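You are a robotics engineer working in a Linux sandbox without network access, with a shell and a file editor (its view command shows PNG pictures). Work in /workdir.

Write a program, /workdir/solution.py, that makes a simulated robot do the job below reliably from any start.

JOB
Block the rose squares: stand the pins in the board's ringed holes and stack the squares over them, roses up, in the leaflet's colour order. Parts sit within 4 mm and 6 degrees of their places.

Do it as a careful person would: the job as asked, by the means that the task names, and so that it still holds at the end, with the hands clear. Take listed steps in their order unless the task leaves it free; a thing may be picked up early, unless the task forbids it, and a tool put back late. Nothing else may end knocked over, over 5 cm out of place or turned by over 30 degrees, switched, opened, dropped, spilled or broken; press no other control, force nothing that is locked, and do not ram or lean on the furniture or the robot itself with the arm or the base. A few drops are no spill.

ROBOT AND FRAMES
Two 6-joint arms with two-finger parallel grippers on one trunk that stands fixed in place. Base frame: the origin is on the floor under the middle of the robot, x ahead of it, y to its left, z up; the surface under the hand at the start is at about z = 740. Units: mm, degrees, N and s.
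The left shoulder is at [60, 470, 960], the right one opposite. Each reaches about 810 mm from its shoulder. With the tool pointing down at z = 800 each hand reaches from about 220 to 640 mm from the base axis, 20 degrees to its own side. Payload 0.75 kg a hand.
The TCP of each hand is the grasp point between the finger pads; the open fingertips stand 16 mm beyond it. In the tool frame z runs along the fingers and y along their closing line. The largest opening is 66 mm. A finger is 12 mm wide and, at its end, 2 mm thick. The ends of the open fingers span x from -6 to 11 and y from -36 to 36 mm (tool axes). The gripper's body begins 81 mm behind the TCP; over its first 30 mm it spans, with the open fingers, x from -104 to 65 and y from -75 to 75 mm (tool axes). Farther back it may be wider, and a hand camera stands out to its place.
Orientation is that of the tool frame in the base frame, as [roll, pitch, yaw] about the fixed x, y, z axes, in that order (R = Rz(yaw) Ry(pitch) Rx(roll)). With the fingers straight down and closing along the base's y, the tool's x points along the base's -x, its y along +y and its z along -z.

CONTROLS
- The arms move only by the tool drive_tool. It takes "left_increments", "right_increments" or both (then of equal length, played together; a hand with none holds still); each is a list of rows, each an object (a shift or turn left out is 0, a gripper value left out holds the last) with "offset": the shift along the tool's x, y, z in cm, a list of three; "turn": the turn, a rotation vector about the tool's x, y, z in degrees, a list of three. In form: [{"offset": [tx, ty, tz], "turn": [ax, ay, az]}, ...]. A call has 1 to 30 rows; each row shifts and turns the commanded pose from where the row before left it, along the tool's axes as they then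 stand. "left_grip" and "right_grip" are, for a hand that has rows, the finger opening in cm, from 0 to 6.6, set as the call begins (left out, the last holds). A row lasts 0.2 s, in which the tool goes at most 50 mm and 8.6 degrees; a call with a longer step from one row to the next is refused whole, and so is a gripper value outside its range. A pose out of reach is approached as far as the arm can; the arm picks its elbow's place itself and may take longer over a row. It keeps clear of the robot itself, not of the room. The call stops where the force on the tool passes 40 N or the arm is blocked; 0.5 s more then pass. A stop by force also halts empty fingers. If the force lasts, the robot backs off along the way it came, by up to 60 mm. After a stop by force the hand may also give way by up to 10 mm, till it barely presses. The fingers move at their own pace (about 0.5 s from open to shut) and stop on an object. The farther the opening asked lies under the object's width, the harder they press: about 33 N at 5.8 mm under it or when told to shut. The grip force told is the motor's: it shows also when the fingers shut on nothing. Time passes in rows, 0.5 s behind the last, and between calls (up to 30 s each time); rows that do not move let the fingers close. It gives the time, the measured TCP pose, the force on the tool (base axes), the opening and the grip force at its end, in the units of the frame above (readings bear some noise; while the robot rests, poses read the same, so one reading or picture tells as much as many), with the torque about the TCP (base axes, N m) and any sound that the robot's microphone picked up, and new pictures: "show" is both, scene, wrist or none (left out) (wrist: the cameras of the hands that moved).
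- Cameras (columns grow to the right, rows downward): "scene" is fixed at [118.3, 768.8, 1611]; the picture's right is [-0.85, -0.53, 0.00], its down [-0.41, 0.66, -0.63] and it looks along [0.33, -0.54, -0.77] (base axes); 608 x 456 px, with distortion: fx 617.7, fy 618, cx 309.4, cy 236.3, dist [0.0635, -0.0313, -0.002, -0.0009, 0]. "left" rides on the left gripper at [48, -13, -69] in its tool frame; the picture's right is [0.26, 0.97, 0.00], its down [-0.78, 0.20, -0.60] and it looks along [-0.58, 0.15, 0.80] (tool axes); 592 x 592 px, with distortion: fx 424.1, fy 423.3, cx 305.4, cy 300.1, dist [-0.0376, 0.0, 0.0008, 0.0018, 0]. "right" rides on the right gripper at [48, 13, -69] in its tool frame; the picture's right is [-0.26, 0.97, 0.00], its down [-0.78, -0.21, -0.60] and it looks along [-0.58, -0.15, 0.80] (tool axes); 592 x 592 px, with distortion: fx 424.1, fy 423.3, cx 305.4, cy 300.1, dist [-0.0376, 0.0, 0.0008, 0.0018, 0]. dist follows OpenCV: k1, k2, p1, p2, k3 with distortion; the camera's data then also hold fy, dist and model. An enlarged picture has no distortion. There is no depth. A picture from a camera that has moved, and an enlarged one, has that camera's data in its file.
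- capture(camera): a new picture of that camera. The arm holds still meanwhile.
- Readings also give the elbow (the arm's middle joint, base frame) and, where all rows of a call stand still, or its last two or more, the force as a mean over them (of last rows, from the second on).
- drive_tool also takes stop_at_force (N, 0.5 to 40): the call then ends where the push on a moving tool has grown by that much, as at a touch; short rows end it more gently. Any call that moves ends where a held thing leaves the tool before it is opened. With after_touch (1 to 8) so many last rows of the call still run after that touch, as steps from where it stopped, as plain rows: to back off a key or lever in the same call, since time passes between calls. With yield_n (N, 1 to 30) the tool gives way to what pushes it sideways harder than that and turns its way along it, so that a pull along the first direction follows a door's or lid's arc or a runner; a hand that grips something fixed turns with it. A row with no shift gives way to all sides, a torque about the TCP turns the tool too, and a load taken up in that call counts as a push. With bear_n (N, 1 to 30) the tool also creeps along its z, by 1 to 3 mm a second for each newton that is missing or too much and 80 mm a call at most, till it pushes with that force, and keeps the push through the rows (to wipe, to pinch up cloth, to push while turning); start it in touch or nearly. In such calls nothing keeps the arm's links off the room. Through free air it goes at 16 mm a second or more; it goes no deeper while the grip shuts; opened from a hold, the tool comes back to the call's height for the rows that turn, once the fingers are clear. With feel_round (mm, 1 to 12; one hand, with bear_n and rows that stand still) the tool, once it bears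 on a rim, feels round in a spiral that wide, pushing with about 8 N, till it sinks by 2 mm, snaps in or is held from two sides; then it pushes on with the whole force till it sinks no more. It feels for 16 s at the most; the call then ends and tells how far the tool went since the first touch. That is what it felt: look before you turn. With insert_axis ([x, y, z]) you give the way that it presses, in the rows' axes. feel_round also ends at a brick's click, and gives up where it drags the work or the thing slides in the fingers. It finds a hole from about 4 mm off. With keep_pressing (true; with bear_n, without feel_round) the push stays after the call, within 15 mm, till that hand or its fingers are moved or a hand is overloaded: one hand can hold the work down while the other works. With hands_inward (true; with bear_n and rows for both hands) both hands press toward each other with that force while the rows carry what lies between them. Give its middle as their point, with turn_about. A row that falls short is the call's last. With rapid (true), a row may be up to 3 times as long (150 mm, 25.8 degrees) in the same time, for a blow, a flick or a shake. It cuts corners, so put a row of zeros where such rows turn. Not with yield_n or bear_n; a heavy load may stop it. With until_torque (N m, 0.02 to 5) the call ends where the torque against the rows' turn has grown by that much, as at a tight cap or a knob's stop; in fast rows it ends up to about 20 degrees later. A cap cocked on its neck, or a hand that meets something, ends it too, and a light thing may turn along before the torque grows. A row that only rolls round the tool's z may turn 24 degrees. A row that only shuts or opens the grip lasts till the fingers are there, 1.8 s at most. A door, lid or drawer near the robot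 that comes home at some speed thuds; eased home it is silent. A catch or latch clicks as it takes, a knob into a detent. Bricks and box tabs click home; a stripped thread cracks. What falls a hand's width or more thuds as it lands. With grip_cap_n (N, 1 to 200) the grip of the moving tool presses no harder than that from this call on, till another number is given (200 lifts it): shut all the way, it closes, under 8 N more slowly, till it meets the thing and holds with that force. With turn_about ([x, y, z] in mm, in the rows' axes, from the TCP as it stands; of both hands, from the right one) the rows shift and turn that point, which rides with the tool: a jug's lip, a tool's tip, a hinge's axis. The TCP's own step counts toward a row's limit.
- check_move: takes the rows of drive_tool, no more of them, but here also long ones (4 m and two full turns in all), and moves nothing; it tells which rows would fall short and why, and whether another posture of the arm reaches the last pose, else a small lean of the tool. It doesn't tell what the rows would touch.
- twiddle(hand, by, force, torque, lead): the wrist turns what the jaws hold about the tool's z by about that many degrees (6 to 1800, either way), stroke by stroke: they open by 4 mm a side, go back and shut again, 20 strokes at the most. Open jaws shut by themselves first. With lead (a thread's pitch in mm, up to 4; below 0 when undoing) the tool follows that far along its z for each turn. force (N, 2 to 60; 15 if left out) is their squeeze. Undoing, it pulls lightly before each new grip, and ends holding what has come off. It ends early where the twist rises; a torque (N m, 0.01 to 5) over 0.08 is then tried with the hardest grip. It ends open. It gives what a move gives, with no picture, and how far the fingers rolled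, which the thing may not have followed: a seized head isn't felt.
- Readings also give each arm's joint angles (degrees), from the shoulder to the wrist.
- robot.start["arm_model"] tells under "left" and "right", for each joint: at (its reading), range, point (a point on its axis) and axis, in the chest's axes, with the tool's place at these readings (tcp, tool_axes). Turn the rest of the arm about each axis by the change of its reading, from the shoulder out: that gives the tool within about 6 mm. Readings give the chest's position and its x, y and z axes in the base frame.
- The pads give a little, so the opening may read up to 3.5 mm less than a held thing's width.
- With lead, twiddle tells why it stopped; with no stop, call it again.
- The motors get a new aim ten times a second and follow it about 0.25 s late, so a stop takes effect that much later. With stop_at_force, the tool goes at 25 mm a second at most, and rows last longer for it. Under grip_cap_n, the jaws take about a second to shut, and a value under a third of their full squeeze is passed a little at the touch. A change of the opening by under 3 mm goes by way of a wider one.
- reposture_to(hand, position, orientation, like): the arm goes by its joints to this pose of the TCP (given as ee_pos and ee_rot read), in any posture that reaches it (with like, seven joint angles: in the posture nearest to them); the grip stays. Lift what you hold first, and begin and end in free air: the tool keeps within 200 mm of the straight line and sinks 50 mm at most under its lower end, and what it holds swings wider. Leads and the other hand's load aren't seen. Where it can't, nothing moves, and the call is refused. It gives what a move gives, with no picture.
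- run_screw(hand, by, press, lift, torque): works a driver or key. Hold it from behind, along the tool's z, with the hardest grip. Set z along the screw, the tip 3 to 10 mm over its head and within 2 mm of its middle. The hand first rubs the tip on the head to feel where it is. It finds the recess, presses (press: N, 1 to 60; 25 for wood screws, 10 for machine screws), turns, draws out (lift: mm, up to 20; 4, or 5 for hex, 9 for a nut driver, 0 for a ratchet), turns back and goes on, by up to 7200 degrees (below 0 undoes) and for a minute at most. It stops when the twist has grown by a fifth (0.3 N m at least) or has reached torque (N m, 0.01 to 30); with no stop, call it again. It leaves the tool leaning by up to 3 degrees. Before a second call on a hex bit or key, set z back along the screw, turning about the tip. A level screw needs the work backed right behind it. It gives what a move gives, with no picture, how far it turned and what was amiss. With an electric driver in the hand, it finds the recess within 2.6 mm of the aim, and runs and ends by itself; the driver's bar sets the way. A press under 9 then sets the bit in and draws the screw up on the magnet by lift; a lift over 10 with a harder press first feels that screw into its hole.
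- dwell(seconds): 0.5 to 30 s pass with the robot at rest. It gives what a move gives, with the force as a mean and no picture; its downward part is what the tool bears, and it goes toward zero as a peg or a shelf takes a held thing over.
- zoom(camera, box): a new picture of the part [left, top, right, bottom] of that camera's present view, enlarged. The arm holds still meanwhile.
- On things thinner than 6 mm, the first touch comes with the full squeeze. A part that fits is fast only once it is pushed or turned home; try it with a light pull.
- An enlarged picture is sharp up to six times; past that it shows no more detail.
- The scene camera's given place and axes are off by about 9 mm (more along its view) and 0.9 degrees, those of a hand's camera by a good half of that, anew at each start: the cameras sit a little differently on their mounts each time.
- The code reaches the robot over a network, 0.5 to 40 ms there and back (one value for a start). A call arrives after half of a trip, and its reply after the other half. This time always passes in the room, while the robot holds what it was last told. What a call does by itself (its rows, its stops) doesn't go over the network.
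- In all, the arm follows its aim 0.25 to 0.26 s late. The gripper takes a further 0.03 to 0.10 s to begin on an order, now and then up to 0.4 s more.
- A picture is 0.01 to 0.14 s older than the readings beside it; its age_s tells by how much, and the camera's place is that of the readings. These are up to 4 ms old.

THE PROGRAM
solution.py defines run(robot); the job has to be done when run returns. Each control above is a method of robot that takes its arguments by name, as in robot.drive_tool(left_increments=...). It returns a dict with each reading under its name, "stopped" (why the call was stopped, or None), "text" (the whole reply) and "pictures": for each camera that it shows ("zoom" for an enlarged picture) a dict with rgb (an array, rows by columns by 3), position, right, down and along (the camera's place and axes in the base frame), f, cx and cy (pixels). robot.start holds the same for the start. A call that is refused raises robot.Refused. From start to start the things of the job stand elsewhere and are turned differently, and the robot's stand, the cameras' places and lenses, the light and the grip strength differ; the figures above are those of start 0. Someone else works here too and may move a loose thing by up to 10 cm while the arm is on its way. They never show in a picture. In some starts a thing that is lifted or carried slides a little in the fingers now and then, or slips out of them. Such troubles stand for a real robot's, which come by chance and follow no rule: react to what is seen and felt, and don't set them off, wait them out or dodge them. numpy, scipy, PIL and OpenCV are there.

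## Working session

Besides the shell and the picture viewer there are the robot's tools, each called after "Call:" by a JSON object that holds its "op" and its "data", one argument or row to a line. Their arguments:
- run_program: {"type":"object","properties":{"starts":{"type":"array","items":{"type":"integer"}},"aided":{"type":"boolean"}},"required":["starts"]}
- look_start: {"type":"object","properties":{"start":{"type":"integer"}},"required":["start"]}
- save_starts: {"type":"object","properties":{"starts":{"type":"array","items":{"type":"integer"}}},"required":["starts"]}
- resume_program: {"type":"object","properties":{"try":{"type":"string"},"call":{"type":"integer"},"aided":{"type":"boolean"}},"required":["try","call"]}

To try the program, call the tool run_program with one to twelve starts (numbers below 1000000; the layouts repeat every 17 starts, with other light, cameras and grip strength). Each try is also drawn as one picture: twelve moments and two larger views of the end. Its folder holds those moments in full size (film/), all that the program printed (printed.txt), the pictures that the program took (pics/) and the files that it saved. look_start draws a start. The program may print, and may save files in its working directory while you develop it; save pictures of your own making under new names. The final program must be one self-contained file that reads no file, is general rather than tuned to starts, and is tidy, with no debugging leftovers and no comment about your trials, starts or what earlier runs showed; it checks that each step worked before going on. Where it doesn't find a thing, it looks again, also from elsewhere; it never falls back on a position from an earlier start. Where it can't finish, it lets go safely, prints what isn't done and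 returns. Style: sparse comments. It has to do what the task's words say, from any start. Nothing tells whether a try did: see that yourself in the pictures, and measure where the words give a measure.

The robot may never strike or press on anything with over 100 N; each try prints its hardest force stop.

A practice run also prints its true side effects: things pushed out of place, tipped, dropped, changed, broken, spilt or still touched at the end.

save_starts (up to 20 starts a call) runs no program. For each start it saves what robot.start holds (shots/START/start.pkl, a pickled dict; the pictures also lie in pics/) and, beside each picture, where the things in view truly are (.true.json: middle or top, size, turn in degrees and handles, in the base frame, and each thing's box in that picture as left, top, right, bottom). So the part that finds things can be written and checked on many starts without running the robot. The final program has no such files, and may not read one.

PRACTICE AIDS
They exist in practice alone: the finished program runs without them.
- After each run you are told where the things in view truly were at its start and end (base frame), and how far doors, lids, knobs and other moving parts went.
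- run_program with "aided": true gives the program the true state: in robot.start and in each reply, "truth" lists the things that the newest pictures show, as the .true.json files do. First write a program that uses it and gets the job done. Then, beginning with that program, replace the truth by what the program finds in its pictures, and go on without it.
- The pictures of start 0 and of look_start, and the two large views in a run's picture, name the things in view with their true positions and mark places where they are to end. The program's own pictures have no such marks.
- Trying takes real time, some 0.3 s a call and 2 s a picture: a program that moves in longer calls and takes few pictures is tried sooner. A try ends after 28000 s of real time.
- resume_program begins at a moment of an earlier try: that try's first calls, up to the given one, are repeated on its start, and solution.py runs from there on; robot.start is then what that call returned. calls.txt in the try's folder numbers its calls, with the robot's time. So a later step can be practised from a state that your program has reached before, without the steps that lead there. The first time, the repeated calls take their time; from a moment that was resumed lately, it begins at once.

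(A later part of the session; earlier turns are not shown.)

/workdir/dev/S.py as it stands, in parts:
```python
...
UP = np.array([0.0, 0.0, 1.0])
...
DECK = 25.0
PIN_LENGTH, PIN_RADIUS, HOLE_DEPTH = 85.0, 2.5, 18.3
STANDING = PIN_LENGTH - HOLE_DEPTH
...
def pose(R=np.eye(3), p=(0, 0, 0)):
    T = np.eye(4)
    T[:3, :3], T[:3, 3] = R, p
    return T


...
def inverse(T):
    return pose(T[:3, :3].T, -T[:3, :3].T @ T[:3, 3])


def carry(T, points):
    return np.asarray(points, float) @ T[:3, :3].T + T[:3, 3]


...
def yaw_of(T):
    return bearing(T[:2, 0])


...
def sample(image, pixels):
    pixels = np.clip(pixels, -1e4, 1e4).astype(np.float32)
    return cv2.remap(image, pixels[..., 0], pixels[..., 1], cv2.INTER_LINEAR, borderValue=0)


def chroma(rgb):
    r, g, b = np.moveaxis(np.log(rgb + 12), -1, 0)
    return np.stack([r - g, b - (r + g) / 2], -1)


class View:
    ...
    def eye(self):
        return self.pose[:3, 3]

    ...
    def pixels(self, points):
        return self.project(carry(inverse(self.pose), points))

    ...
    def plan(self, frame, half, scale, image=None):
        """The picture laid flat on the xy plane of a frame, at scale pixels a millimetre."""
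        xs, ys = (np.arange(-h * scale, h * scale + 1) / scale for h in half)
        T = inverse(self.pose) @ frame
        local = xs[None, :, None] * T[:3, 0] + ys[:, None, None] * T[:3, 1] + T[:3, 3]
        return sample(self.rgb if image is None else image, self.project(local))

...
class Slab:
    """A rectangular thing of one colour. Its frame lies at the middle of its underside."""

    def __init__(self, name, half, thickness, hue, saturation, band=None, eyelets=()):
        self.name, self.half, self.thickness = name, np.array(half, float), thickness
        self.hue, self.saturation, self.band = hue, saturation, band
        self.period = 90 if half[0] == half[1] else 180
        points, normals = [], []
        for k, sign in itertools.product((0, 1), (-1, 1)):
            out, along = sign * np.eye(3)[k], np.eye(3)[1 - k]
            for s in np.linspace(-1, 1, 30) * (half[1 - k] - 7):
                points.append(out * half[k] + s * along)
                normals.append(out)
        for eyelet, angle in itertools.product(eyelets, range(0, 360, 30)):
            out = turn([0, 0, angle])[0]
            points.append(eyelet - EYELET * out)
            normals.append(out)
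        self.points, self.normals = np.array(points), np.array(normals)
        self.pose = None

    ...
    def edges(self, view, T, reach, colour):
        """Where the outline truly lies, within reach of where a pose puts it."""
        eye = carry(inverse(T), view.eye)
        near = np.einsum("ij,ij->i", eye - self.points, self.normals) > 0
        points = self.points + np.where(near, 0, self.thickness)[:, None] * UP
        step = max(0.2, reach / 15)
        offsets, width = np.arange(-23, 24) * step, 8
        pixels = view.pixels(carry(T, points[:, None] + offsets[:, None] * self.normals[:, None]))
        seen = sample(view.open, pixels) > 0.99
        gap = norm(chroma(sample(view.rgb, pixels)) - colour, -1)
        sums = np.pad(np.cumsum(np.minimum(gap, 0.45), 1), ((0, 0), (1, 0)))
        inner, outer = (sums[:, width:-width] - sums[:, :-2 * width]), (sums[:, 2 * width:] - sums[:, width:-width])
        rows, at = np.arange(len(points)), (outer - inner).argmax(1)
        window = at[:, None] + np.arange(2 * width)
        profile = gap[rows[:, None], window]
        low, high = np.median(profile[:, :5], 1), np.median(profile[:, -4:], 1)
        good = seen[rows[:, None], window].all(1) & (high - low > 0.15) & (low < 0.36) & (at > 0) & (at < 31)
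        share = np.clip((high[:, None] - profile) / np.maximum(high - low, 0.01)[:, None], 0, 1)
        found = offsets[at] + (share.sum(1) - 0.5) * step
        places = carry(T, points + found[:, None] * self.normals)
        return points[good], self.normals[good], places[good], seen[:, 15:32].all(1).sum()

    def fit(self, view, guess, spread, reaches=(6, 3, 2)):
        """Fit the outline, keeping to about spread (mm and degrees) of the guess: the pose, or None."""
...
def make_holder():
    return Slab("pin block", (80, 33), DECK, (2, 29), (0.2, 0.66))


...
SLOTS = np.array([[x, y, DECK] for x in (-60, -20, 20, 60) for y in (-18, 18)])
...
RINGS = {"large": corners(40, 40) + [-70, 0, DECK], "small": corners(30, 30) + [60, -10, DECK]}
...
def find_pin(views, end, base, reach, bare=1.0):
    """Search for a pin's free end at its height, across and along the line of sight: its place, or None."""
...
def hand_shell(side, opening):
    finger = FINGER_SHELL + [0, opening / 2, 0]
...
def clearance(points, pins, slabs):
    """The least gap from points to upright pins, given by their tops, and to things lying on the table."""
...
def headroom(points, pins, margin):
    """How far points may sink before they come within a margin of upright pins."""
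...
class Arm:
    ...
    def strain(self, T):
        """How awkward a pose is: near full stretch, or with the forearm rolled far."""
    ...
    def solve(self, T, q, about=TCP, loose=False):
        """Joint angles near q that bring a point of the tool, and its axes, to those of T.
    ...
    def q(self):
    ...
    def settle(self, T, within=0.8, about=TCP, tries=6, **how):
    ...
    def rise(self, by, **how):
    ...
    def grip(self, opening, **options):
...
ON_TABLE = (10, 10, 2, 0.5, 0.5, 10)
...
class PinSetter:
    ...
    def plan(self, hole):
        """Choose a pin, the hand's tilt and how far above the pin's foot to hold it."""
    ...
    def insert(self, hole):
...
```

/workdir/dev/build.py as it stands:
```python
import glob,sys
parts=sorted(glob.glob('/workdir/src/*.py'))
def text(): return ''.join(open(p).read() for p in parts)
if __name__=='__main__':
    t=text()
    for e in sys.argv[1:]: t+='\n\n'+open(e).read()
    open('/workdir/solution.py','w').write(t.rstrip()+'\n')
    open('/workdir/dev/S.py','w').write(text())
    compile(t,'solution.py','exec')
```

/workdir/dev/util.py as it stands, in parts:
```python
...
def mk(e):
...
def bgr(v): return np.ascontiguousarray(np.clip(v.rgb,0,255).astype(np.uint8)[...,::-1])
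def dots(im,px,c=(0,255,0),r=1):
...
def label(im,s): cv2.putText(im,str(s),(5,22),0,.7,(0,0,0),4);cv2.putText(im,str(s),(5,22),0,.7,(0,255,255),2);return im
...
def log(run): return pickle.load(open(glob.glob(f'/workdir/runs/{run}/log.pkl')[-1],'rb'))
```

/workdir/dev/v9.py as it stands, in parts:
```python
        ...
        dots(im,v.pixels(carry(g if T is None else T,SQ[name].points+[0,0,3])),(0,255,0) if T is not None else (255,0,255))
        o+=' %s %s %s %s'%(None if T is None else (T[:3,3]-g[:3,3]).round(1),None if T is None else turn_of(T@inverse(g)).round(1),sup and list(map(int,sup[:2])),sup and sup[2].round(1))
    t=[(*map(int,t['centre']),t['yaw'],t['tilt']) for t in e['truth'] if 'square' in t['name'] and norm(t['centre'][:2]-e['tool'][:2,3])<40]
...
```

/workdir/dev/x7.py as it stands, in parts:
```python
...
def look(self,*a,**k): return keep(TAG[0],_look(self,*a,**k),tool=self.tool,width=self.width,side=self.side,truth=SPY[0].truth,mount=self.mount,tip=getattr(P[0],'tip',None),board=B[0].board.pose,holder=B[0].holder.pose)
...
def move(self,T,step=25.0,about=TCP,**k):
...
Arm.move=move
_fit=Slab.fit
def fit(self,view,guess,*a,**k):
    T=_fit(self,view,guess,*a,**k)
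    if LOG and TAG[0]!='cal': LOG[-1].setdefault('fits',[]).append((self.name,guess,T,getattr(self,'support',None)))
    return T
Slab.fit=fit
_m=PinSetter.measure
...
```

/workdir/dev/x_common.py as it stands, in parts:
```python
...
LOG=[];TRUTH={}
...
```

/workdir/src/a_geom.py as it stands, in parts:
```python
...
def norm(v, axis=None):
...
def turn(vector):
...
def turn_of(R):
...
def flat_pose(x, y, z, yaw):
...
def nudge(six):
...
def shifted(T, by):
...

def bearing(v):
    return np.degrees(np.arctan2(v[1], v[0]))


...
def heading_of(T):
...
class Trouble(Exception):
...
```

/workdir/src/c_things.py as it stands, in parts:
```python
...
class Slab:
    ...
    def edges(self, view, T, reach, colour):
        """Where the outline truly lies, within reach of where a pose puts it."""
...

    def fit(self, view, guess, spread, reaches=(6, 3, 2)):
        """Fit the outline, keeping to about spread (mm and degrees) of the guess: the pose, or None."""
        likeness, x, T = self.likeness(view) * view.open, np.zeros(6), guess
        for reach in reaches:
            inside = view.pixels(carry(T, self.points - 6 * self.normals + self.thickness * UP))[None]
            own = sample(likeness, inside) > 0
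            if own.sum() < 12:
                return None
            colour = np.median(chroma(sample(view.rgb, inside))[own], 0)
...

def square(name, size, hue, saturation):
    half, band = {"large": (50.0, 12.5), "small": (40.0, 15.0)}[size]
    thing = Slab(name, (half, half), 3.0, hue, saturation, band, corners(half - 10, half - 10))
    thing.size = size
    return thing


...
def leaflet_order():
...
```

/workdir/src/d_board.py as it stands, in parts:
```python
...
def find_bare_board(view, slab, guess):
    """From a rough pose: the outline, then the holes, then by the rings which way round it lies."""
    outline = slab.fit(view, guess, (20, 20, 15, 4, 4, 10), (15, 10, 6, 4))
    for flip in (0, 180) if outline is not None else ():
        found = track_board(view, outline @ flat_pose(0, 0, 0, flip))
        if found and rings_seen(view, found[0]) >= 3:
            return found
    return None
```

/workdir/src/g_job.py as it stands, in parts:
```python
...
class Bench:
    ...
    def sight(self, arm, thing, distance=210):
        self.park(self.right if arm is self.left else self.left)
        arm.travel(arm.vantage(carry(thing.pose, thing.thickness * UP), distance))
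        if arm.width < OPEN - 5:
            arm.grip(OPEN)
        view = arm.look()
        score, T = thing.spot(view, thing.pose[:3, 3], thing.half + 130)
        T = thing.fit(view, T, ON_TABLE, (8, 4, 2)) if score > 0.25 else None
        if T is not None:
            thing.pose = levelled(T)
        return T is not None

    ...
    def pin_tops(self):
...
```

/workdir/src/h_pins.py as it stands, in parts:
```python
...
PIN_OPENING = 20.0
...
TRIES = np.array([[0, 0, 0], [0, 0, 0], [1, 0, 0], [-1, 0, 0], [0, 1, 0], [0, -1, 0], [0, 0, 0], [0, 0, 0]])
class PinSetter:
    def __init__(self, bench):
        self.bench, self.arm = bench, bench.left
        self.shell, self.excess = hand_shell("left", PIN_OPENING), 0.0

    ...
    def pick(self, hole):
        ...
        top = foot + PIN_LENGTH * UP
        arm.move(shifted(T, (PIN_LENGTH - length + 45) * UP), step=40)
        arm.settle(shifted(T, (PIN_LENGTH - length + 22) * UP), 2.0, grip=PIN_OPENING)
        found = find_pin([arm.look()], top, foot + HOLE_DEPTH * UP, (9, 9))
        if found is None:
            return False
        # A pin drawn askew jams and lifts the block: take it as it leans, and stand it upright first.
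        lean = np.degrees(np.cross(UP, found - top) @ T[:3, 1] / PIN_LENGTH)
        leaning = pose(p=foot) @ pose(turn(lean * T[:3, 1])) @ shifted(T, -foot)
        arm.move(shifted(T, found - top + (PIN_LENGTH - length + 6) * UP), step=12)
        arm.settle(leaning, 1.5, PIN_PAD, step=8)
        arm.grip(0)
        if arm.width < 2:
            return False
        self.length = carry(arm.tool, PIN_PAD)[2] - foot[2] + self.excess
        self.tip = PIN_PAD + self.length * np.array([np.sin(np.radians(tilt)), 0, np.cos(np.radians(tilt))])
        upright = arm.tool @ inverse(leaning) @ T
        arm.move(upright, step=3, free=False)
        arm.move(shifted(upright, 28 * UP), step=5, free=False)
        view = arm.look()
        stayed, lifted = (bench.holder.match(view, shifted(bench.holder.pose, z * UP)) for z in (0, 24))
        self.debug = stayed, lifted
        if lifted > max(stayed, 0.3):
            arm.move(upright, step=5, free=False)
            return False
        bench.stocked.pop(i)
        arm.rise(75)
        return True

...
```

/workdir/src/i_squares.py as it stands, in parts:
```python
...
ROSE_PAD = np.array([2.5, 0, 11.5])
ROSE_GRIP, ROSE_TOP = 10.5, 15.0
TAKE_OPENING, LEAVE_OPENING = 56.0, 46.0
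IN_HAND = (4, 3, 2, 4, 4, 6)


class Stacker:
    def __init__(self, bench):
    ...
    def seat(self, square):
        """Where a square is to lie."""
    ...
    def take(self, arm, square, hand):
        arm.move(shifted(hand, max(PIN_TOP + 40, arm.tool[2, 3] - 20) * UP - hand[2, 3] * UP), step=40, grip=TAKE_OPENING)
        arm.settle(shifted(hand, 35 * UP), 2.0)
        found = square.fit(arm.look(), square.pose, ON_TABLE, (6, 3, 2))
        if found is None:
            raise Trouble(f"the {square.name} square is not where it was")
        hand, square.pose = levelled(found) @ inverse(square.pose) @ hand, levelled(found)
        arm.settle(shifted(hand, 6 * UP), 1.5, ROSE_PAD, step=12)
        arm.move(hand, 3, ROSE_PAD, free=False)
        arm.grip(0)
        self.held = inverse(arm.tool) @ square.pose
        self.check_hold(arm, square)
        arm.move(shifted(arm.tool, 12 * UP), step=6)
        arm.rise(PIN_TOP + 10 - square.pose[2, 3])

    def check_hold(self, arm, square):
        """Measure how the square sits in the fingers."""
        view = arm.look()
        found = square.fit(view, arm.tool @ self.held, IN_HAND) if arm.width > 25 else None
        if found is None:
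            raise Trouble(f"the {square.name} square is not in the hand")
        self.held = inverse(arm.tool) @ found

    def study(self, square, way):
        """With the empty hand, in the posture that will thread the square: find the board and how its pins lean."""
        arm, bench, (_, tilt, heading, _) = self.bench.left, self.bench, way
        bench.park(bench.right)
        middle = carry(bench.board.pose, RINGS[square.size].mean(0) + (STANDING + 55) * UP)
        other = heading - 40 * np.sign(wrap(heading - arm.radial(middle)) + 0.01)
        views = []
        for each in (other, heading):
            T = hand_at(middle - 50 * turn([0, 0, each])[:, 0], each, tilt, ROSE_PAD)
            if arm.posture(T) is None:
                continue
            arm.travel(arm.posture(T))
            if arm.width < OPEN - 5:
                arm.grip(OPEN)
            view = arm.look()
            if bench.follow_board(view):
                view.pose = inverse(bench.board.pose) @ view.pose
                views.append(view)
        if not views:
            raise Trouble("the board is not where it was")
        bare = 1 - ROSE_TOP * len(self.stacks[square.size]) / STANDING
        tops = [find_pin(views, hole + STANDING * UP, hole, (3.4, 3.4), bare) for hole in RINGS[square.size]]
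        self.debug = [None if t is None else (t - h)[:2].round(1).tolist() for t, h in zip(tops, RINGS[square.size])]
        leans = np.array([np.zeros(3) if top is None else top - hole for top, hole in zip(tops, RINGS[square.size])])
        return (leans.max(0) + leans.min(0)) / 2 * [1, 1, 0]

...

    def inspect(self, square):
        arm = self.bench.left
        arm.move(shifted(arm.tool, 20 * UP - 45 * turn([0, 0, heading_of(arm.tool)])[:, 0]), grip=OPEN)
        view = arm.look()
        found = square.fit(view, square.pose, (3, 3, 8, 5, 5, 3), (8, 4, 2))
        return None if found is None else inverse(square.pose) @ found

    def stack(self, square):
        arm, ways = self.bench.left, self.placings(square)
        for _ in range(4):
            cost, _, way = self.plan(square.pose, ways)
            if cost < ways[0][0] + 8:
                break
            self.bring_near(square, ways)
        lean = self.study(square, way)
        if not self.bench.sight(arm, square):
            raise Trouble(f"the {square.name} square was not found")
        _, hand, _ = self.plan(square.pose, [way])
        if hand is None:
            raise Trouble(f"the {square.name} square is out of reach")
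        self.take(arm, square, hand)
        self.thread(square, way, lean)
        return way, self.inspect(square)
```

View /workdir/dev/t.png

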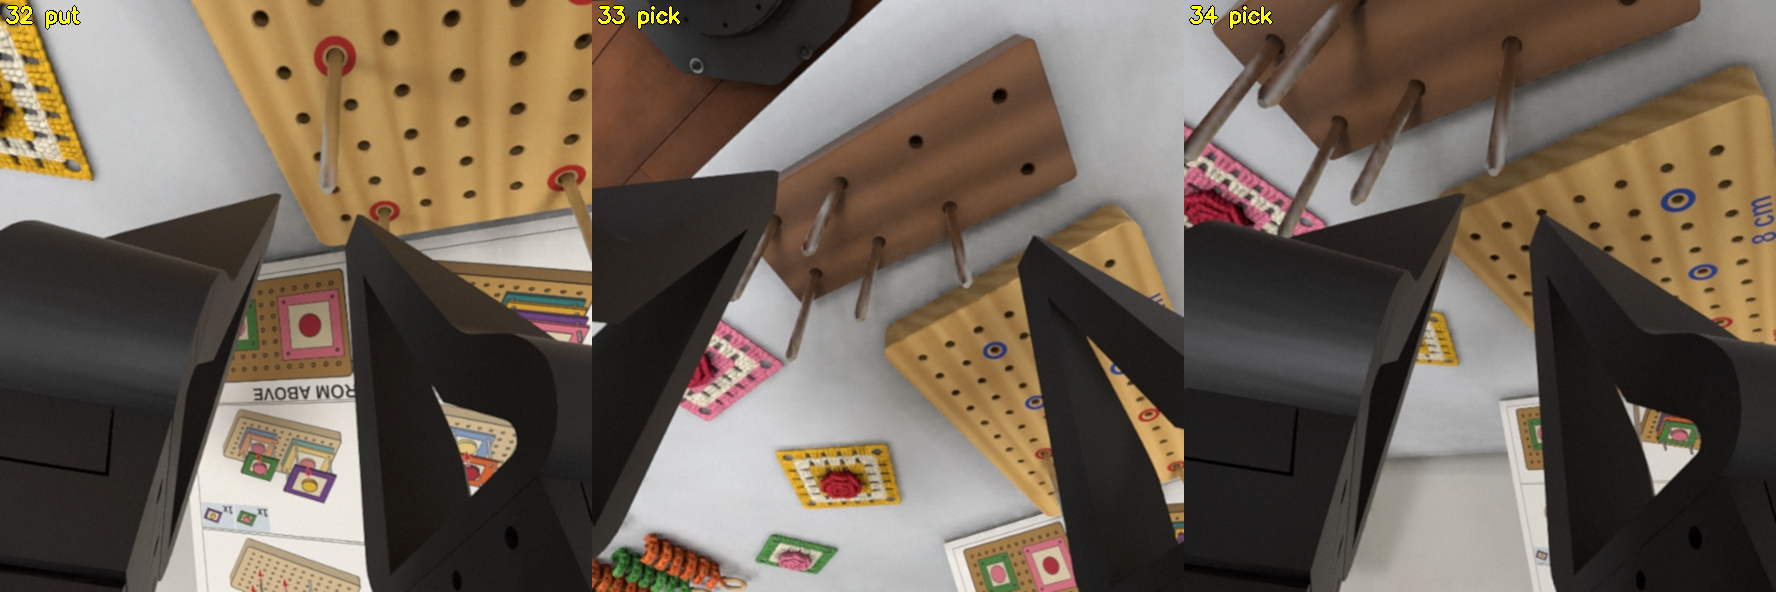

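```bash
cd /workdir && python3 - <<'E'
import sys;sys.path.insert(0,'dev')
from util import *
L=log('015_start0');e=L[34];v=mk(e);im=bgr(v)
for s in SLOTS:
    foot=carry(e['holder'],s-HOLE_DEPTH*UP);top=foot+PIN_LENGTH*UP
    f=find_pin([v],top,foot+HOLE_DEPTH*UP,(9,9));print(s,top,None if f is None else f-top,np.round(find_pin.last,2))
    dots(im,v.pixels(np.array([top,foot+HOLE_DEPTH*UP])),(0,0,255),2)
    if f is not None: dots(im,v.pixels(f[None]),(0,255,0),2)
print([(t['centre'],t['tilt']) for t in e['truth'] if 'pin' in t['name']])
cv2.imwrite('dev/t.png',cv2.resize(im[:300,:450],None,fx=3,fy=3,interpolation=cv2.INTER_CUBIC))
E
```

```text
[-60. -18.  25.] [325.69  77.02 828.17] None [0.   0.49]
[-60.  18.  25.] [290.12  82.59 828.17] [ 0.34 -0.94  0.  ] [0.52 0.55]
[-20. -18.  25.] [331.88 116.54 828.17] None [0.   0.44]
[-20.  18.  25.] [296.31 122.11 828.17] [-7.5  -4.89  0.  ] [0.84 0.43]
[ 20. -18.  25.] [338.06 156.06 828.17] None [0.96 0.32]
[20. 18. 25.] [302.5  161.63 828.17] None [ 0.35 -0.  ]
[ 60. -18.  25.] [344.25 195.58 828.17] None [ 0.4  -0.27]
[60. 18. 25.] [308.68 201.15 828.17] None [0. 0.]
[([633.0, 109.0, 789.0], 0), ([554.0, 112.0, 790.0], 2), ([633.0, 190.0, 790.0], 2), ([337.0, 162.0, 788.0], 0), ([294.0, 126.0, 788.0], 3), ([329.0, 121.0, 788.0], 4), ([290.0, 88.0, 788.0], 0), ([326.0, 83.0, 788.0], 0)]
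```

View /workdir/dev/t.png

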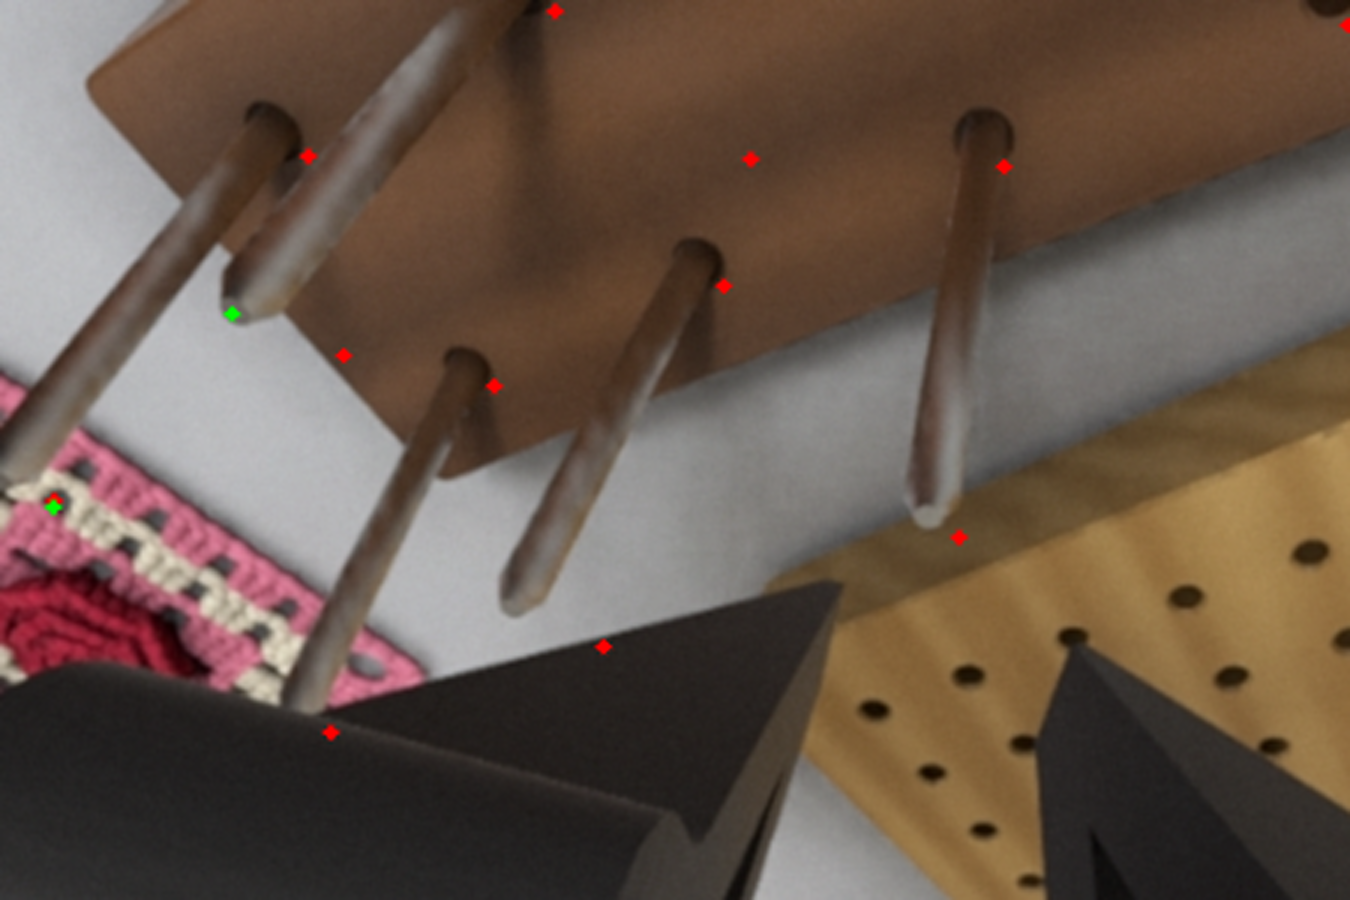

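```bash
cd /workdir && cat > dev/v10.py <<'E'
from util import *
ims=[];H=make_holder()
for run,idx in eval(sys.argv[1]):
    L=log(run)
    for i in idx:
        e=L[i];v=mk(e);im=bgr(v);T=e['holder']
        for name,g,F,sup in e.get('fits',[]):
            if name=='pin block' and F is not None: T=F;print(run,i,F[:3,3],yaw_of(F),F[:3,2],sup)
        dots(im,v.pixels(carry(T,H.points+[0,0,25])),(0,255,0));dots(im,v.pixels(carry(T,H.points)),(255,0,0));dots(im,v.pixels(carry(T,SLOTS)),(0,0,255),2)
        ims.append(label(im[:400],i))
H=[np.hstack(ims[i:i+3]) for i in range(0,len(ims),3)]
cv2.imwrite('dev/t.png',np.vstack(H))
E
python3 dev/v10.py "[('015_start0',[12,13,26,27,33,34]),('015_start4',[47,48,54])]"
```

```text
015_start0 12 [311.56 139.31 736.11] 81.69161157889869 [-0. -0.  1.] (np.int64(90), np.int64(104), array([0.23, 0.38, 0.62, 0.49, 0.46, 0.37]))
015_start0 26 [312.64 138.22 737.13] 80.12816904088574 [-0. -0.  1.] (np.int64(62), np.int64(101), array([0.4 , 0.61, 0.98, 0.5 , 0.49, 0.52]))
015_start0 33 [317.19 139.09 736.47] 81.10220253356881 [-0. -0.  1.] (np.int64(76), np.int64(106), array([0.23, 0.33, 0.69, 0.49, 0.49, 0.4 ]))
015_start4 47 [431.91 104.45 737.6 ] 90.79605909262027 [ 0. -0.  1.] (np.int64(84), np.int64(117), array([0.22, 0.28, 0.61, 0.49, 0.49, 0.33]))
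015_start4 54 [428.7  104.84 737.33] 91.2486494924058 [ 0. -0.  1.] (np.int64(82), np.int64(113), array([0.23, 0.44, 0.65, 0.49, 0.47, 0.41]))
```

View /workdir/dev/t.png

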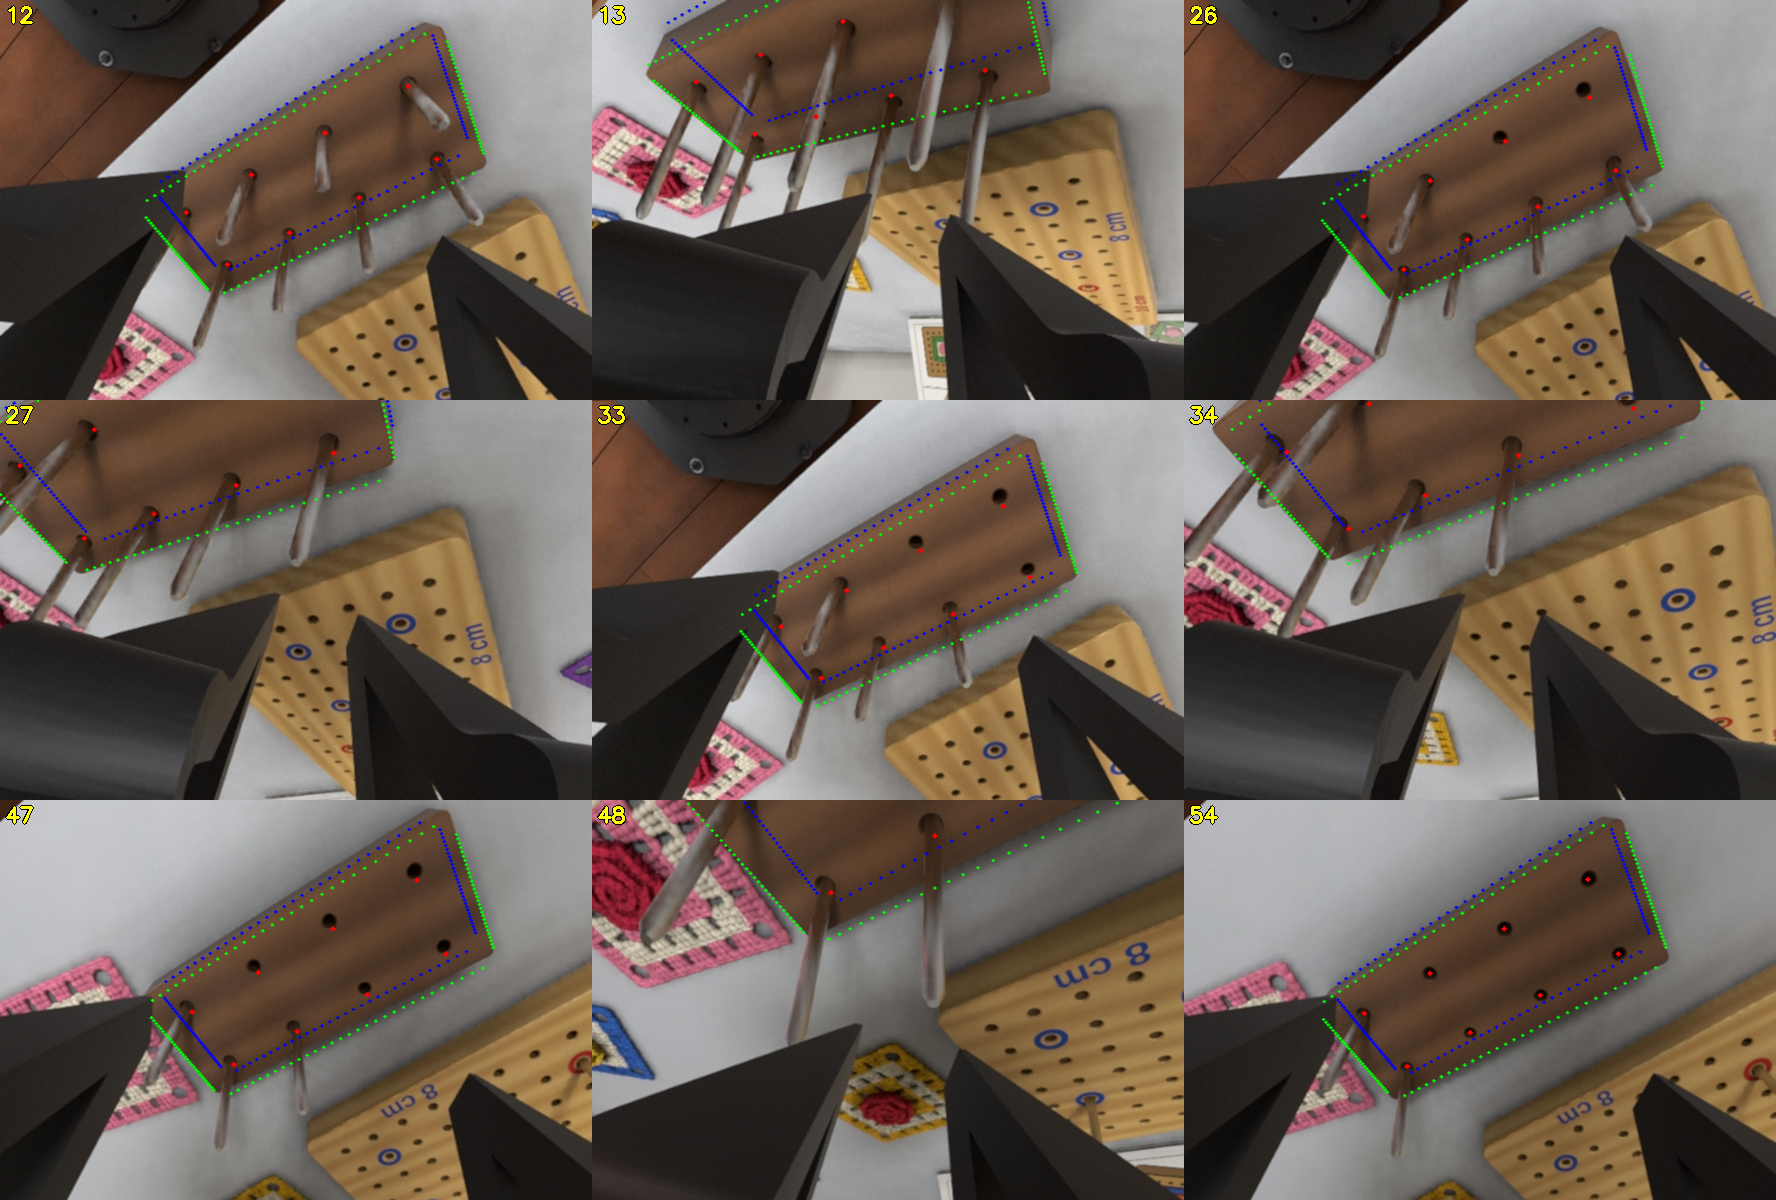

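```bash
cd /workdir && python3 - <<'E'
import sys;sys.path.insert(0,'dev')
from util import *
L=log('015_start4');vs=[]
for i,j in ((68,69),(69,70)):
    v=mk(L[i]);v.pose=inverse(L[j]['board'])@v.pose;vs.append(v)
ims=[bgr(v) for v in vs]
for h in RINGS['large']:
    for w in (vs,vs[:1],vs[1:]):
        t=find_pin(w,h+STANDING*UP,h,(5,5));print(h,None if t is None else (t-h)[:2],np.round(find_pin.last,2),end=' | ')
    t=find_pin(vs,h+STANDING*UP,h,(3.4,3.4));print(t-h)
M=pickle.load(open('runs/015_start4/moves.pkl','rb'));print(len(M))
for m in M[-6:]: print(carry(m['T'],m['about']),m['e'],m['F'],(m['q']-m['q0']),(m['q']-m['cmd']).round(1))
E
```

```text
[-110.  -40.   25.] [0.32 0.24] [0.8  0.73] | [-110.  -40.   25.] [ 0.12 -0.16] [0.79 0.72] | [-110.  -40.   25.] [0.24 0.15] [0.83 0.74] | [ 0.32  0.24 66.7 ]
[-110.   40.   25.] [-1.27 -3.67] [0.81 0.53] | [-110.   40.   25.] [-1.49 -1.35] [0.43 0.44] | [-110.   40.   25.] [-1.11 -2.81] [1.21 0.77] | [-1.27 -3.67 66.7 ]
[-30. -40.  25.] [0.44 0.08] [0.85 0.67] | [-30. -40.  25.] [0.76 0.31] [0.73 0.67] | [-30. -40.  25.] [ 0.19 -0.05] [0.94 0.66] | [ 0.44  0.08 66.7 ]
[-30.  40.  25.] [-3.56  0.11] [0.67 0.36] | [-30.  40.  25.] [-2.78  2.42] [0.61 0.57] | [-30.  40.  25.] [-3.1  -0.05] [0.76 0.45] | [-3.56  0.11 66.7 ]
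159
[493.71 420.13 772.6 ] [ 0.38 -0.08 -1.72] [0.2, -0.8, -2.3] [ 0.03 -1.51 -0.   -0.74  1.36  0.86] [ 0.1  1.4  0.3 -0.  -0.3 -0. ]
[494.09 420.05 875.8 ] [-0.13  1.13  0.43] [9.2, -0.4, -0.3] [ -0.23 -13.28  -3.83  -3.98  17.08   3.87] [-0.1  1.1  0.3 -0.2  0.2 -0. ]
[573.36 258.3  873.31] [-1.94  0.9   1.94] [-5.4, 2.9, -0.9] [ 18.54  19.25 -32.    -8.23  11.26  27.34] [ 0.1  1.   0.8 -0.2  0.2  0.3]
[573.84 258.3  834.02] [-1.86  0.18 -0.24] [-5.8, 1.8, -2.0] [ 0.08  1.4   1.26 -0.01 -2.75 -0.2 ] [ 0.1  1.1  1.   0.  -0.2  0.1]
[573.84 258.3  834.02] [-0.71 -0.22  1.35] [-1.0, 0.1, -1.2] [-0.02  0.24 -0.8   0.04  0.76 -0.11] [ 0.   1.3  0.2  0.   0.6 -0.1]
[574.21 258.04 817.02] [-0.16 -1.29  1.33] [-6.5, 1.6, -0.3] [ 0.04  1.47  0.92  0.13 -2.7  -0.04] [ 0.1  1.3  0.3  0.2  0.2 -0.1]
```

```bash
cd /workdir
cat > dev/v11.py <<'E'
from util import *
import S
H=make_holder()
def holes(v,T):
    deck=T@pose(p=DECK*UP);g=np.log(v.plan(deck,(80,33),3).sum(2)+8)
    r=np.hypot(*np.mgrid[-15:16,-15:16])/3;core,rim=(r<2.8).astype(np.float32),((r>3.4)&(r<4.6)).astype(np.float32)
    d=cv2.filter2D(g,-1,rim/rim.sum()-core/core.sum());o=[]
    for s in SLOTS:
        j,i=((s[:2]+[80,33])*3).astype(int);p=d[i-21:i+22,j-21:j+22];a,b=np.unravel_index(p.argmax(),p.shape)
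        if p.max()>0.55: o.append([(b-21)/3,(a-21)/3])
    return np.median(o,0) if o else None
old=Slab.edges
for run in sys.argv[1:]:
    L=log(run)
    for i,e in enumerate(L):
        for name,g,F,sup in e.get('fits',[]):
            if name!='pin block': continue
            v=mk(e);T=H.fit(v,g,ON_TABLE,(8,4,2))
            print(run,i,'old',F is not None and (holes(v,F),F[2,3].round(1)),'new',T is not None and (holes(v,T),T[2,3].round(1),H.support[:2]),e['board'][2,3].round(1))
E
python3 - <<'E'
import re
s=open('/workdir/src/c_things.py').read()
s=s.replace("""        good = seen[rows[:, None], window].all(1) & (high - low > 0.15) & (low < 0.36) & (at > 0) & (at < 31)
""","""        seen &= ~(near & self.dark_sides)[:, None]
        good = seen[rows[:, None], window].all(1) & (high - low > 0.15) & (low < 0.36) & (at > 0) & (at < 31)
""")
s=s.replace("band=None, eyelets=()):","band=None, eyelets=(), dark_sides=False):").replace("self.hue, self.saturation, self.band = hue, saturation, band","self.hue, self.saturation, self.band, self.dark_sides = hue, saturation, band, dark_sides")
s=s.replace("(2, 29), (0.2, 0.66))","(2, 29), (0.2, 0.66), dark_sides=True)")
open('/workdir/src/c_things.py','w').write(s)
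E
python3 dev/build.py; python3 dev/v11.py 015_start0 015_start4 | sed 's/np.float64//g;s/np.int64//g;s/array//g'
```

```text
015_start0 12 old (None, (736.1)) new (None, (736.3), ((75), (78))) 740.0
015_start0 19 old (([0.  , 0.33]), (736.2)) new (([0.  , 0.33]), (736.4), ((73), (77))) 740.0
015_start0 26 old (([-1.33,  3.5 ]), (737.1)) new (([0.  , 0.33]), (736.4), ((73), (76))) 740.5
015_start0 33 old (([0.  , 4.67]), (736.5)) new (([0.  , 0.33]), (736.4), ((75), (78))) 740.4
015_start4 12 old (([0.33, 4.33]), (737.8)) new (([0.33, 0.  ]), (737.8), ((84), (90))) 738.7
015_start4 19 old (([0.33, 3.33]), (738.1)) new (([ 0.33, -0.17]), (738.1), ((78), (86))) 738.0
015_start4 26 old (([0.33, 3.67]), (738.0)) new (([ 0.33, -0.33]), (738.0), ((80), (86))) 737.7
015_start4 33 old (([0.33, 0.  ]), (737.5)) new (([ 0.33, -0.17]), (737.5), ((81), (85))) 738.5
015_start4 40 old (([0.33, 4.17]), (737.6)) new (([0.33, 0.  ]), (737.5), ((80), (85))) 738.0
015_start4 47 old (([0.33, 4.  ]), (737.6)) new (([0.33, 0.  ]), (737.6), ((81), (85))) 738.7
015_start4 54 old (([0.33, 0.  ]), (737.3)) new (([0.33, 0.  ]), (737.4), ((79), (83))) 738.4
015_start4 61 old (([0.33, 4.  ]), (737.5)) new (([0.33, 0.  ]), (737.5), ((83), (84))) 739.1
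```

```bash
cd /workdir && python3 - <<'E'
s=open('src/c_things.py').read()
old=s[s.index('    def fit(self, view, guess'):s.index('def square(')]
new='''    def refine(self, view, guess, spread, reaches):
        """Fit the outline, keeping to about spread (mm and degrees) of the guess: the share that fits, and the pose."""
        likeness, x, T = self.likeness(view) * view.open, np.zeros(6), guess
        for reach in reaches:
            inside = view.pixels(carry(T, self.points - 6 * self.normals + self.thickness * UP))[None]
            own = sample(likeness, inside) > 0
            if own.sum() < 12:
                return 0, None
            colour = np.median(chroma(sample(view.rgb, inside))[own], 0)
            points, normals, places, seen = self.edges(view, T, reach, colour)
            if len(points) < 20:
                return 0, None
            planes = np.cross(places - view.eye, np.cross(UP, normals) @ T[:3, :3].T)
            planes /= norm(planes, 1)[:, None]

            def misfit(x):
                return np.einsum("ij,ij->i", carry(guess @ nudge(x), points) - view.eye, planes)

            for _ in range(5):
                error = misfit(x)
                J = np.array([misfit(x + 0.01 * e) - error for e in np.eye(6)]).T / 0.01
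                weights = 0.5 / (1 + (error / (0.25 * reach)) ** 2) ** 2
                A = J.T @ (J * weights[:, None]) + np.diag(np.power(spread, -2.0))
                x -= np.linalg.solve(A, J.T @ (weights * error) + x / np.square(spread))
            T = guess @ nudge(x)
        fitting = abs(misfit(x)) < 0.8 + norm(T[:3, 3] - view.eye) / view.K[0, 0]
        sure = np.sqrt(np.diag(np.linalg.inv(A)))[[0, 1, 5]].max() < 2
        return sure * fitting.sum() / max(seen, 50), T

    def fit(self, view, guesses, spread, reaches=(6, 3, 2)):
        """The best pose that the outline gives from some guesses, or None."""
        best = (0.4, None)
        for guess in guesses:
            best = max(best, self.refine(view, guess, spread, reaches), key=lambda option: option[0])
            if best[0] > 0.75:
                break
        return best[1]


'''
s=s.replace(old,new);open('src/c_things.py','w').write(s)
s=open('src/d_board.py').read();s=s.replace("slab.fit(view, guess,","slab.fit(view, [guess],");open('src/d_board.py','w').write(s)
s=open('src/g_job.py').read();s=s.replace("thing.fit(view, T,","thing.fit(view, [T],");open('src/g_job.py','w').write(s)
s=open('src/a_geom.py').read()
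s=s.replace('''def bearing(v):''','''def pivoted(T, point, vector):
    return pose(p=point) @ pose(turn(vector)) @ shifted(T, -point)


def bearing(v):''');open('src/a_geom.py','w').write(s)
s=open('src/h_pins.py').read()
s=s.replace("pose(p=foot) @ pose(turn(lean * T[:3, 1])) @ shifted(T, -foot)","pivoted(T, foot, lean * T[:3, 1])").replace(" + self.excess","").replace("self.shell, self.excess = hand_shell(\"left\", PIN_OPENING), 0.0","self.shell = hand_shell(\"left\", PIN_OPENING)").replace("        self.debug = stayed, lifted\n","")
open('src/h_pins.py','w').write(s)

s=open('src/i_squares.py').read()
s=s.replace("square.fit(arm.look(), square.pose,","square.fit(arm.look(), [square.pose],").replace("square.fit(view, square.pose,","square.fit(view, [square.pose],")
s=s.replace("""        found = square.fit(view, arm.tool @ self.held, IN_HAND) if arm.width > 25 else None
""","""        guesses = [arm.tool @ pivoted(self.held, ROSE_PAD, [0, angle, 0]) for angle in PIVOTS]
        found = square.fit(view, guesses, IN_HAND) if arm.width > 25 else None
""")
s=s.replace("IN_HAND = (4, 3, 2, 4, 4, 6)\n","IN_HAND = (4, 3, 2, 4, 4, 6)\nPIVOTS = (0, -6, 6, -12, 12, -19, 19, -27, 27)\nDIP = 6.0\n")
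old=s[s.index("        self.debug = [None if"):s.index("    def inspect(")]
new='''        return np.array([hole + STANDING * UP if top is None else top for top, hole in zip(tops, RINGS[square.size])])

    def course(self, square, quarter, tops):
        """Tilted, the square meets two pins and then the other two, however they lean: each pair and its pose."""
        arm, board, middle = self.bench.left, self.bench.board.pose, RINGS[square.size].mean(0)
        eyelets, options = RINGS[square.size] - middle, []
        for slope in np.array([[1, 0, 0], [-1, 0, 0], [0, 1, 0], [0, -1, 0]]):
            tilt = pose(turn(np.degrees(DIP / eyelets.max()) * np.cross(UP, slope)))
            stages, cost = [], 0
            for pair in (eyelets @ slope > 0, eyelets @ slope < 0):
                def placed(x):
                    return flat_pose(*middle + [*x[:2], STANDING], x[2]) @ tilt

                def misses(x):
                    return ((carry(placed(x), eyelets) - tops) * np.where(pair, 1, 0.25)[:, None])[:, :2].ravel()

                fit = least_squares(misses, np.zeros(3))
                stages.append((pair, placed(fit.x) @ flat_pose(0, 0, 0, quarter)))
                cost = max(cost, abs(fit.fun).max())
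            hand = board @ shifted(stages[1][1], -(DIP + 7) * UP) @ inverse(self.held)
            cost += arm.strain(hand) / 6 - clearance(carry(hand, self.shell), self.bench.pin_tops(), []) / 8
            options.append((cost + abs(board[:3, :3] @ slope @ hand[:3, 1]), stages))
        return min(options, key=lambda option: option[0])[1]

    def engage(self, square, stages, aside):
        arm, board = self.bench.left, self.bench.board.pose
        for (pair, T), level in zip(stages, (DIP, -DIP)):
            arm.settle(board @ shifted(T, aside + (level + 4.5) * UP) @ inverse(self.held), 1.0, self.held[:3, 3])
            arm.move(board @ shifted(T, aside + (level - 7) * UP) @ inverse(self.held), 3, self.held[:3, 3], free=False)
            self.check_hold(arm, square)
            eyelets = carry(inverse(T), RINGS[square.size][pair] + STANDING * UP) * [1, 1, 0]
            if carry(inverse(board) @ arm.tool @ self.held, eyelets)[:, 2].max() > DECK + STANDING - 3:
                return False
        return True

    def thread(self, square, heading, tops):
        arm, bench = self.bench.left, self.bench
        quarter = 90 * round((heading + yaw_of(arm.tool @ self.held) - heading_of(arm.tool) - yaw_of(bench.board.pose)) / 90)

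        def over(height):
            return bench.board.pose @ flat_pose(*RINGS[square.size].mean(0) + height * UP, quarter) @ inverse(self.held)

        for aside in 1.8 * TRIES[1:6]:
            arm.move(over(STANDING + 24), step=35)
            self.check_hold(arm, square)
            if self.engage(square, self.course(square, quarter, tops), aside):
                break
            arm.rise(30, step=6)
        else:
            raise Trouble(f"the {square.name} square did not go over its pins")
        rest = ROSE_TOP * len(self.stacks[square.size])
        fall = max(1.5, -headroom(carry(over(rest), self.shell), bench.pin_tops(), 4))
        arm.move(over(STANDING - 14), 3, self.held[:3, 3], free=False)
        arm.move(over(min(rest + fall, STANDING - 14)), 5, self.held[:3, 3], free=False)
        arm.grip(LEAVE_OPENING)
        arm.move(over(STANDING + 25), 10, self.held[:3, 3])
        square.pose = self.seat(square)
        self.stacks[square.size].append(square)

'''
s=s.replace(old,new).replace("lean = self.study(square, way)","tops = self.study(square, way)").replace("self.thread(square, way, lean)","self.thread(square, way[2], tops)")
open('src/i_squares.py','w').write(s)

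s=open('dev/x7.py').read()
s=s.replace('''_fit=Slab.fit
def fit(self,view,guess,*a,**k):
    T=_fit(self,view,guess,*a,**k)
    if LOG and TAG[0]!='cal': LOG[-1].setdefault('fits',[]).append((self.name,guess,T,getattr(self,'support',None)))
    return T
Slab.fit=fit''','''_fit=Slab.fit;_ref=Slab.refine;SUP=[]
def refine(self,*a):
    r=_ref(self,*a);SUP.append(round(float(r[0]),2));return r
def fit(self,view,guess,*a,**k):
    SUP.clear();T=_fit(self,view,guess,*a,**k)
    if LOG and TAG[0]!='cal': LOG[-1].setdefault('fits',[]).append((self.name,guess[0],T,list(SUP)))
    return T
Slab.fit=fit;Slab.refine=refine
_en=Stacker.engage
def engage(self,*a):
    r=_en(self,*a)
    if not r: print('  miss',len(LOG))
    return r
Stacker.engage=engage
_st=Stacker.study
def study(self,q,*a):
    r=_st(self,q,*a);self.debug=(r-RINGS[q.size])[:,:2].round(0).astype(int).ravel();return r
Stacker.study=study''')
open('dev/x7.py','w').write(s)
s=open('dev/v9.py').read()
s=s.replace("o+=' %s %s %s %s'%","o+=' %s %s %s'%").replace("sup and list(map(int,sup[:2])),sup and sup[2].round(1))","sup)")
open('dev/v9.py','w').write(s)
E
python3 dev/build.py dev/x_common.py dev/x7.py; python3 - <<'E'
import sys;sys.path.insert(0,'/workdir/dev')
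from util import *
L=log('015_start4');e=L[74];v=mk(e);q=leaflet_order()[0];g=e['fits'][0][1];held=inverse(e['tool'])@g
for a in PIVOTS:
    t=time.time();s,T=q.refine(v,e['tool']@pivoted(held,ROSE_PAD,[0,a,0]),IN_HAND,(6,3,2));print(a,round(s,2),T is not None and (T[:3,3],turn_of(T@inverse(g))),round(time.time()-t,3))
E
```

```text
0 0.5 (array([574.46, 255.79, 817.82]), array([-0.04, -2.36,  3.48])) 0.035
-6 0.84 (array([575.29, 256.55, 818.94]), array([ -3.02, -10.01,   1.22])) 0.025
6 0.0 (array([573.45, 255.71, 818.13]), array([2.07, 5.71, 3.46])) 0.024
-12 0.84 (array([575.22, 256.64, 818.74]), array([ -3.3 , -10.29,   1.23])) 0.024
12 0.35 (array([573.05, 257.73, 818.91]), array([ 3.71, 10.02,  1.46])) 0.023
-19 0.48 (array([576.06, 257.43, 819.77]), array([ -5.67, -14.52,  -0.23])) 0.023
19 0.37 (array([570.44, 258.18, 818.46]), array([ 5.36, 17.94,  2.73])) 0.023
-27 0.32 (array([575.12, 256.04, 818.33]), array([ -9.53, -23.12,   1.85])) 0.023
27 0.0 (array([568.61, 258.59, 820.32]), array([ 9.4 , 24.62,  1.16])) 0.023
```

```bash
cd /workdir && python3 dev/build.py dev/x_common.py dev/x7.py && python3 -c "import ast;ast.parse(open('solution.py').read())" && grep -n "def course\|def engage\|def refine" solution.py && ls runs | tail -3
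```

```text
267:    def refine(self, view, guess, spread, reaches):
1206:    def course(self, square, quarter, tops):
1228:    def engage(self, square, stages, aside):
1321:def refine(self,*a):
1329:def engage(self,*a):
014_start4
015_start0
015_start4
```

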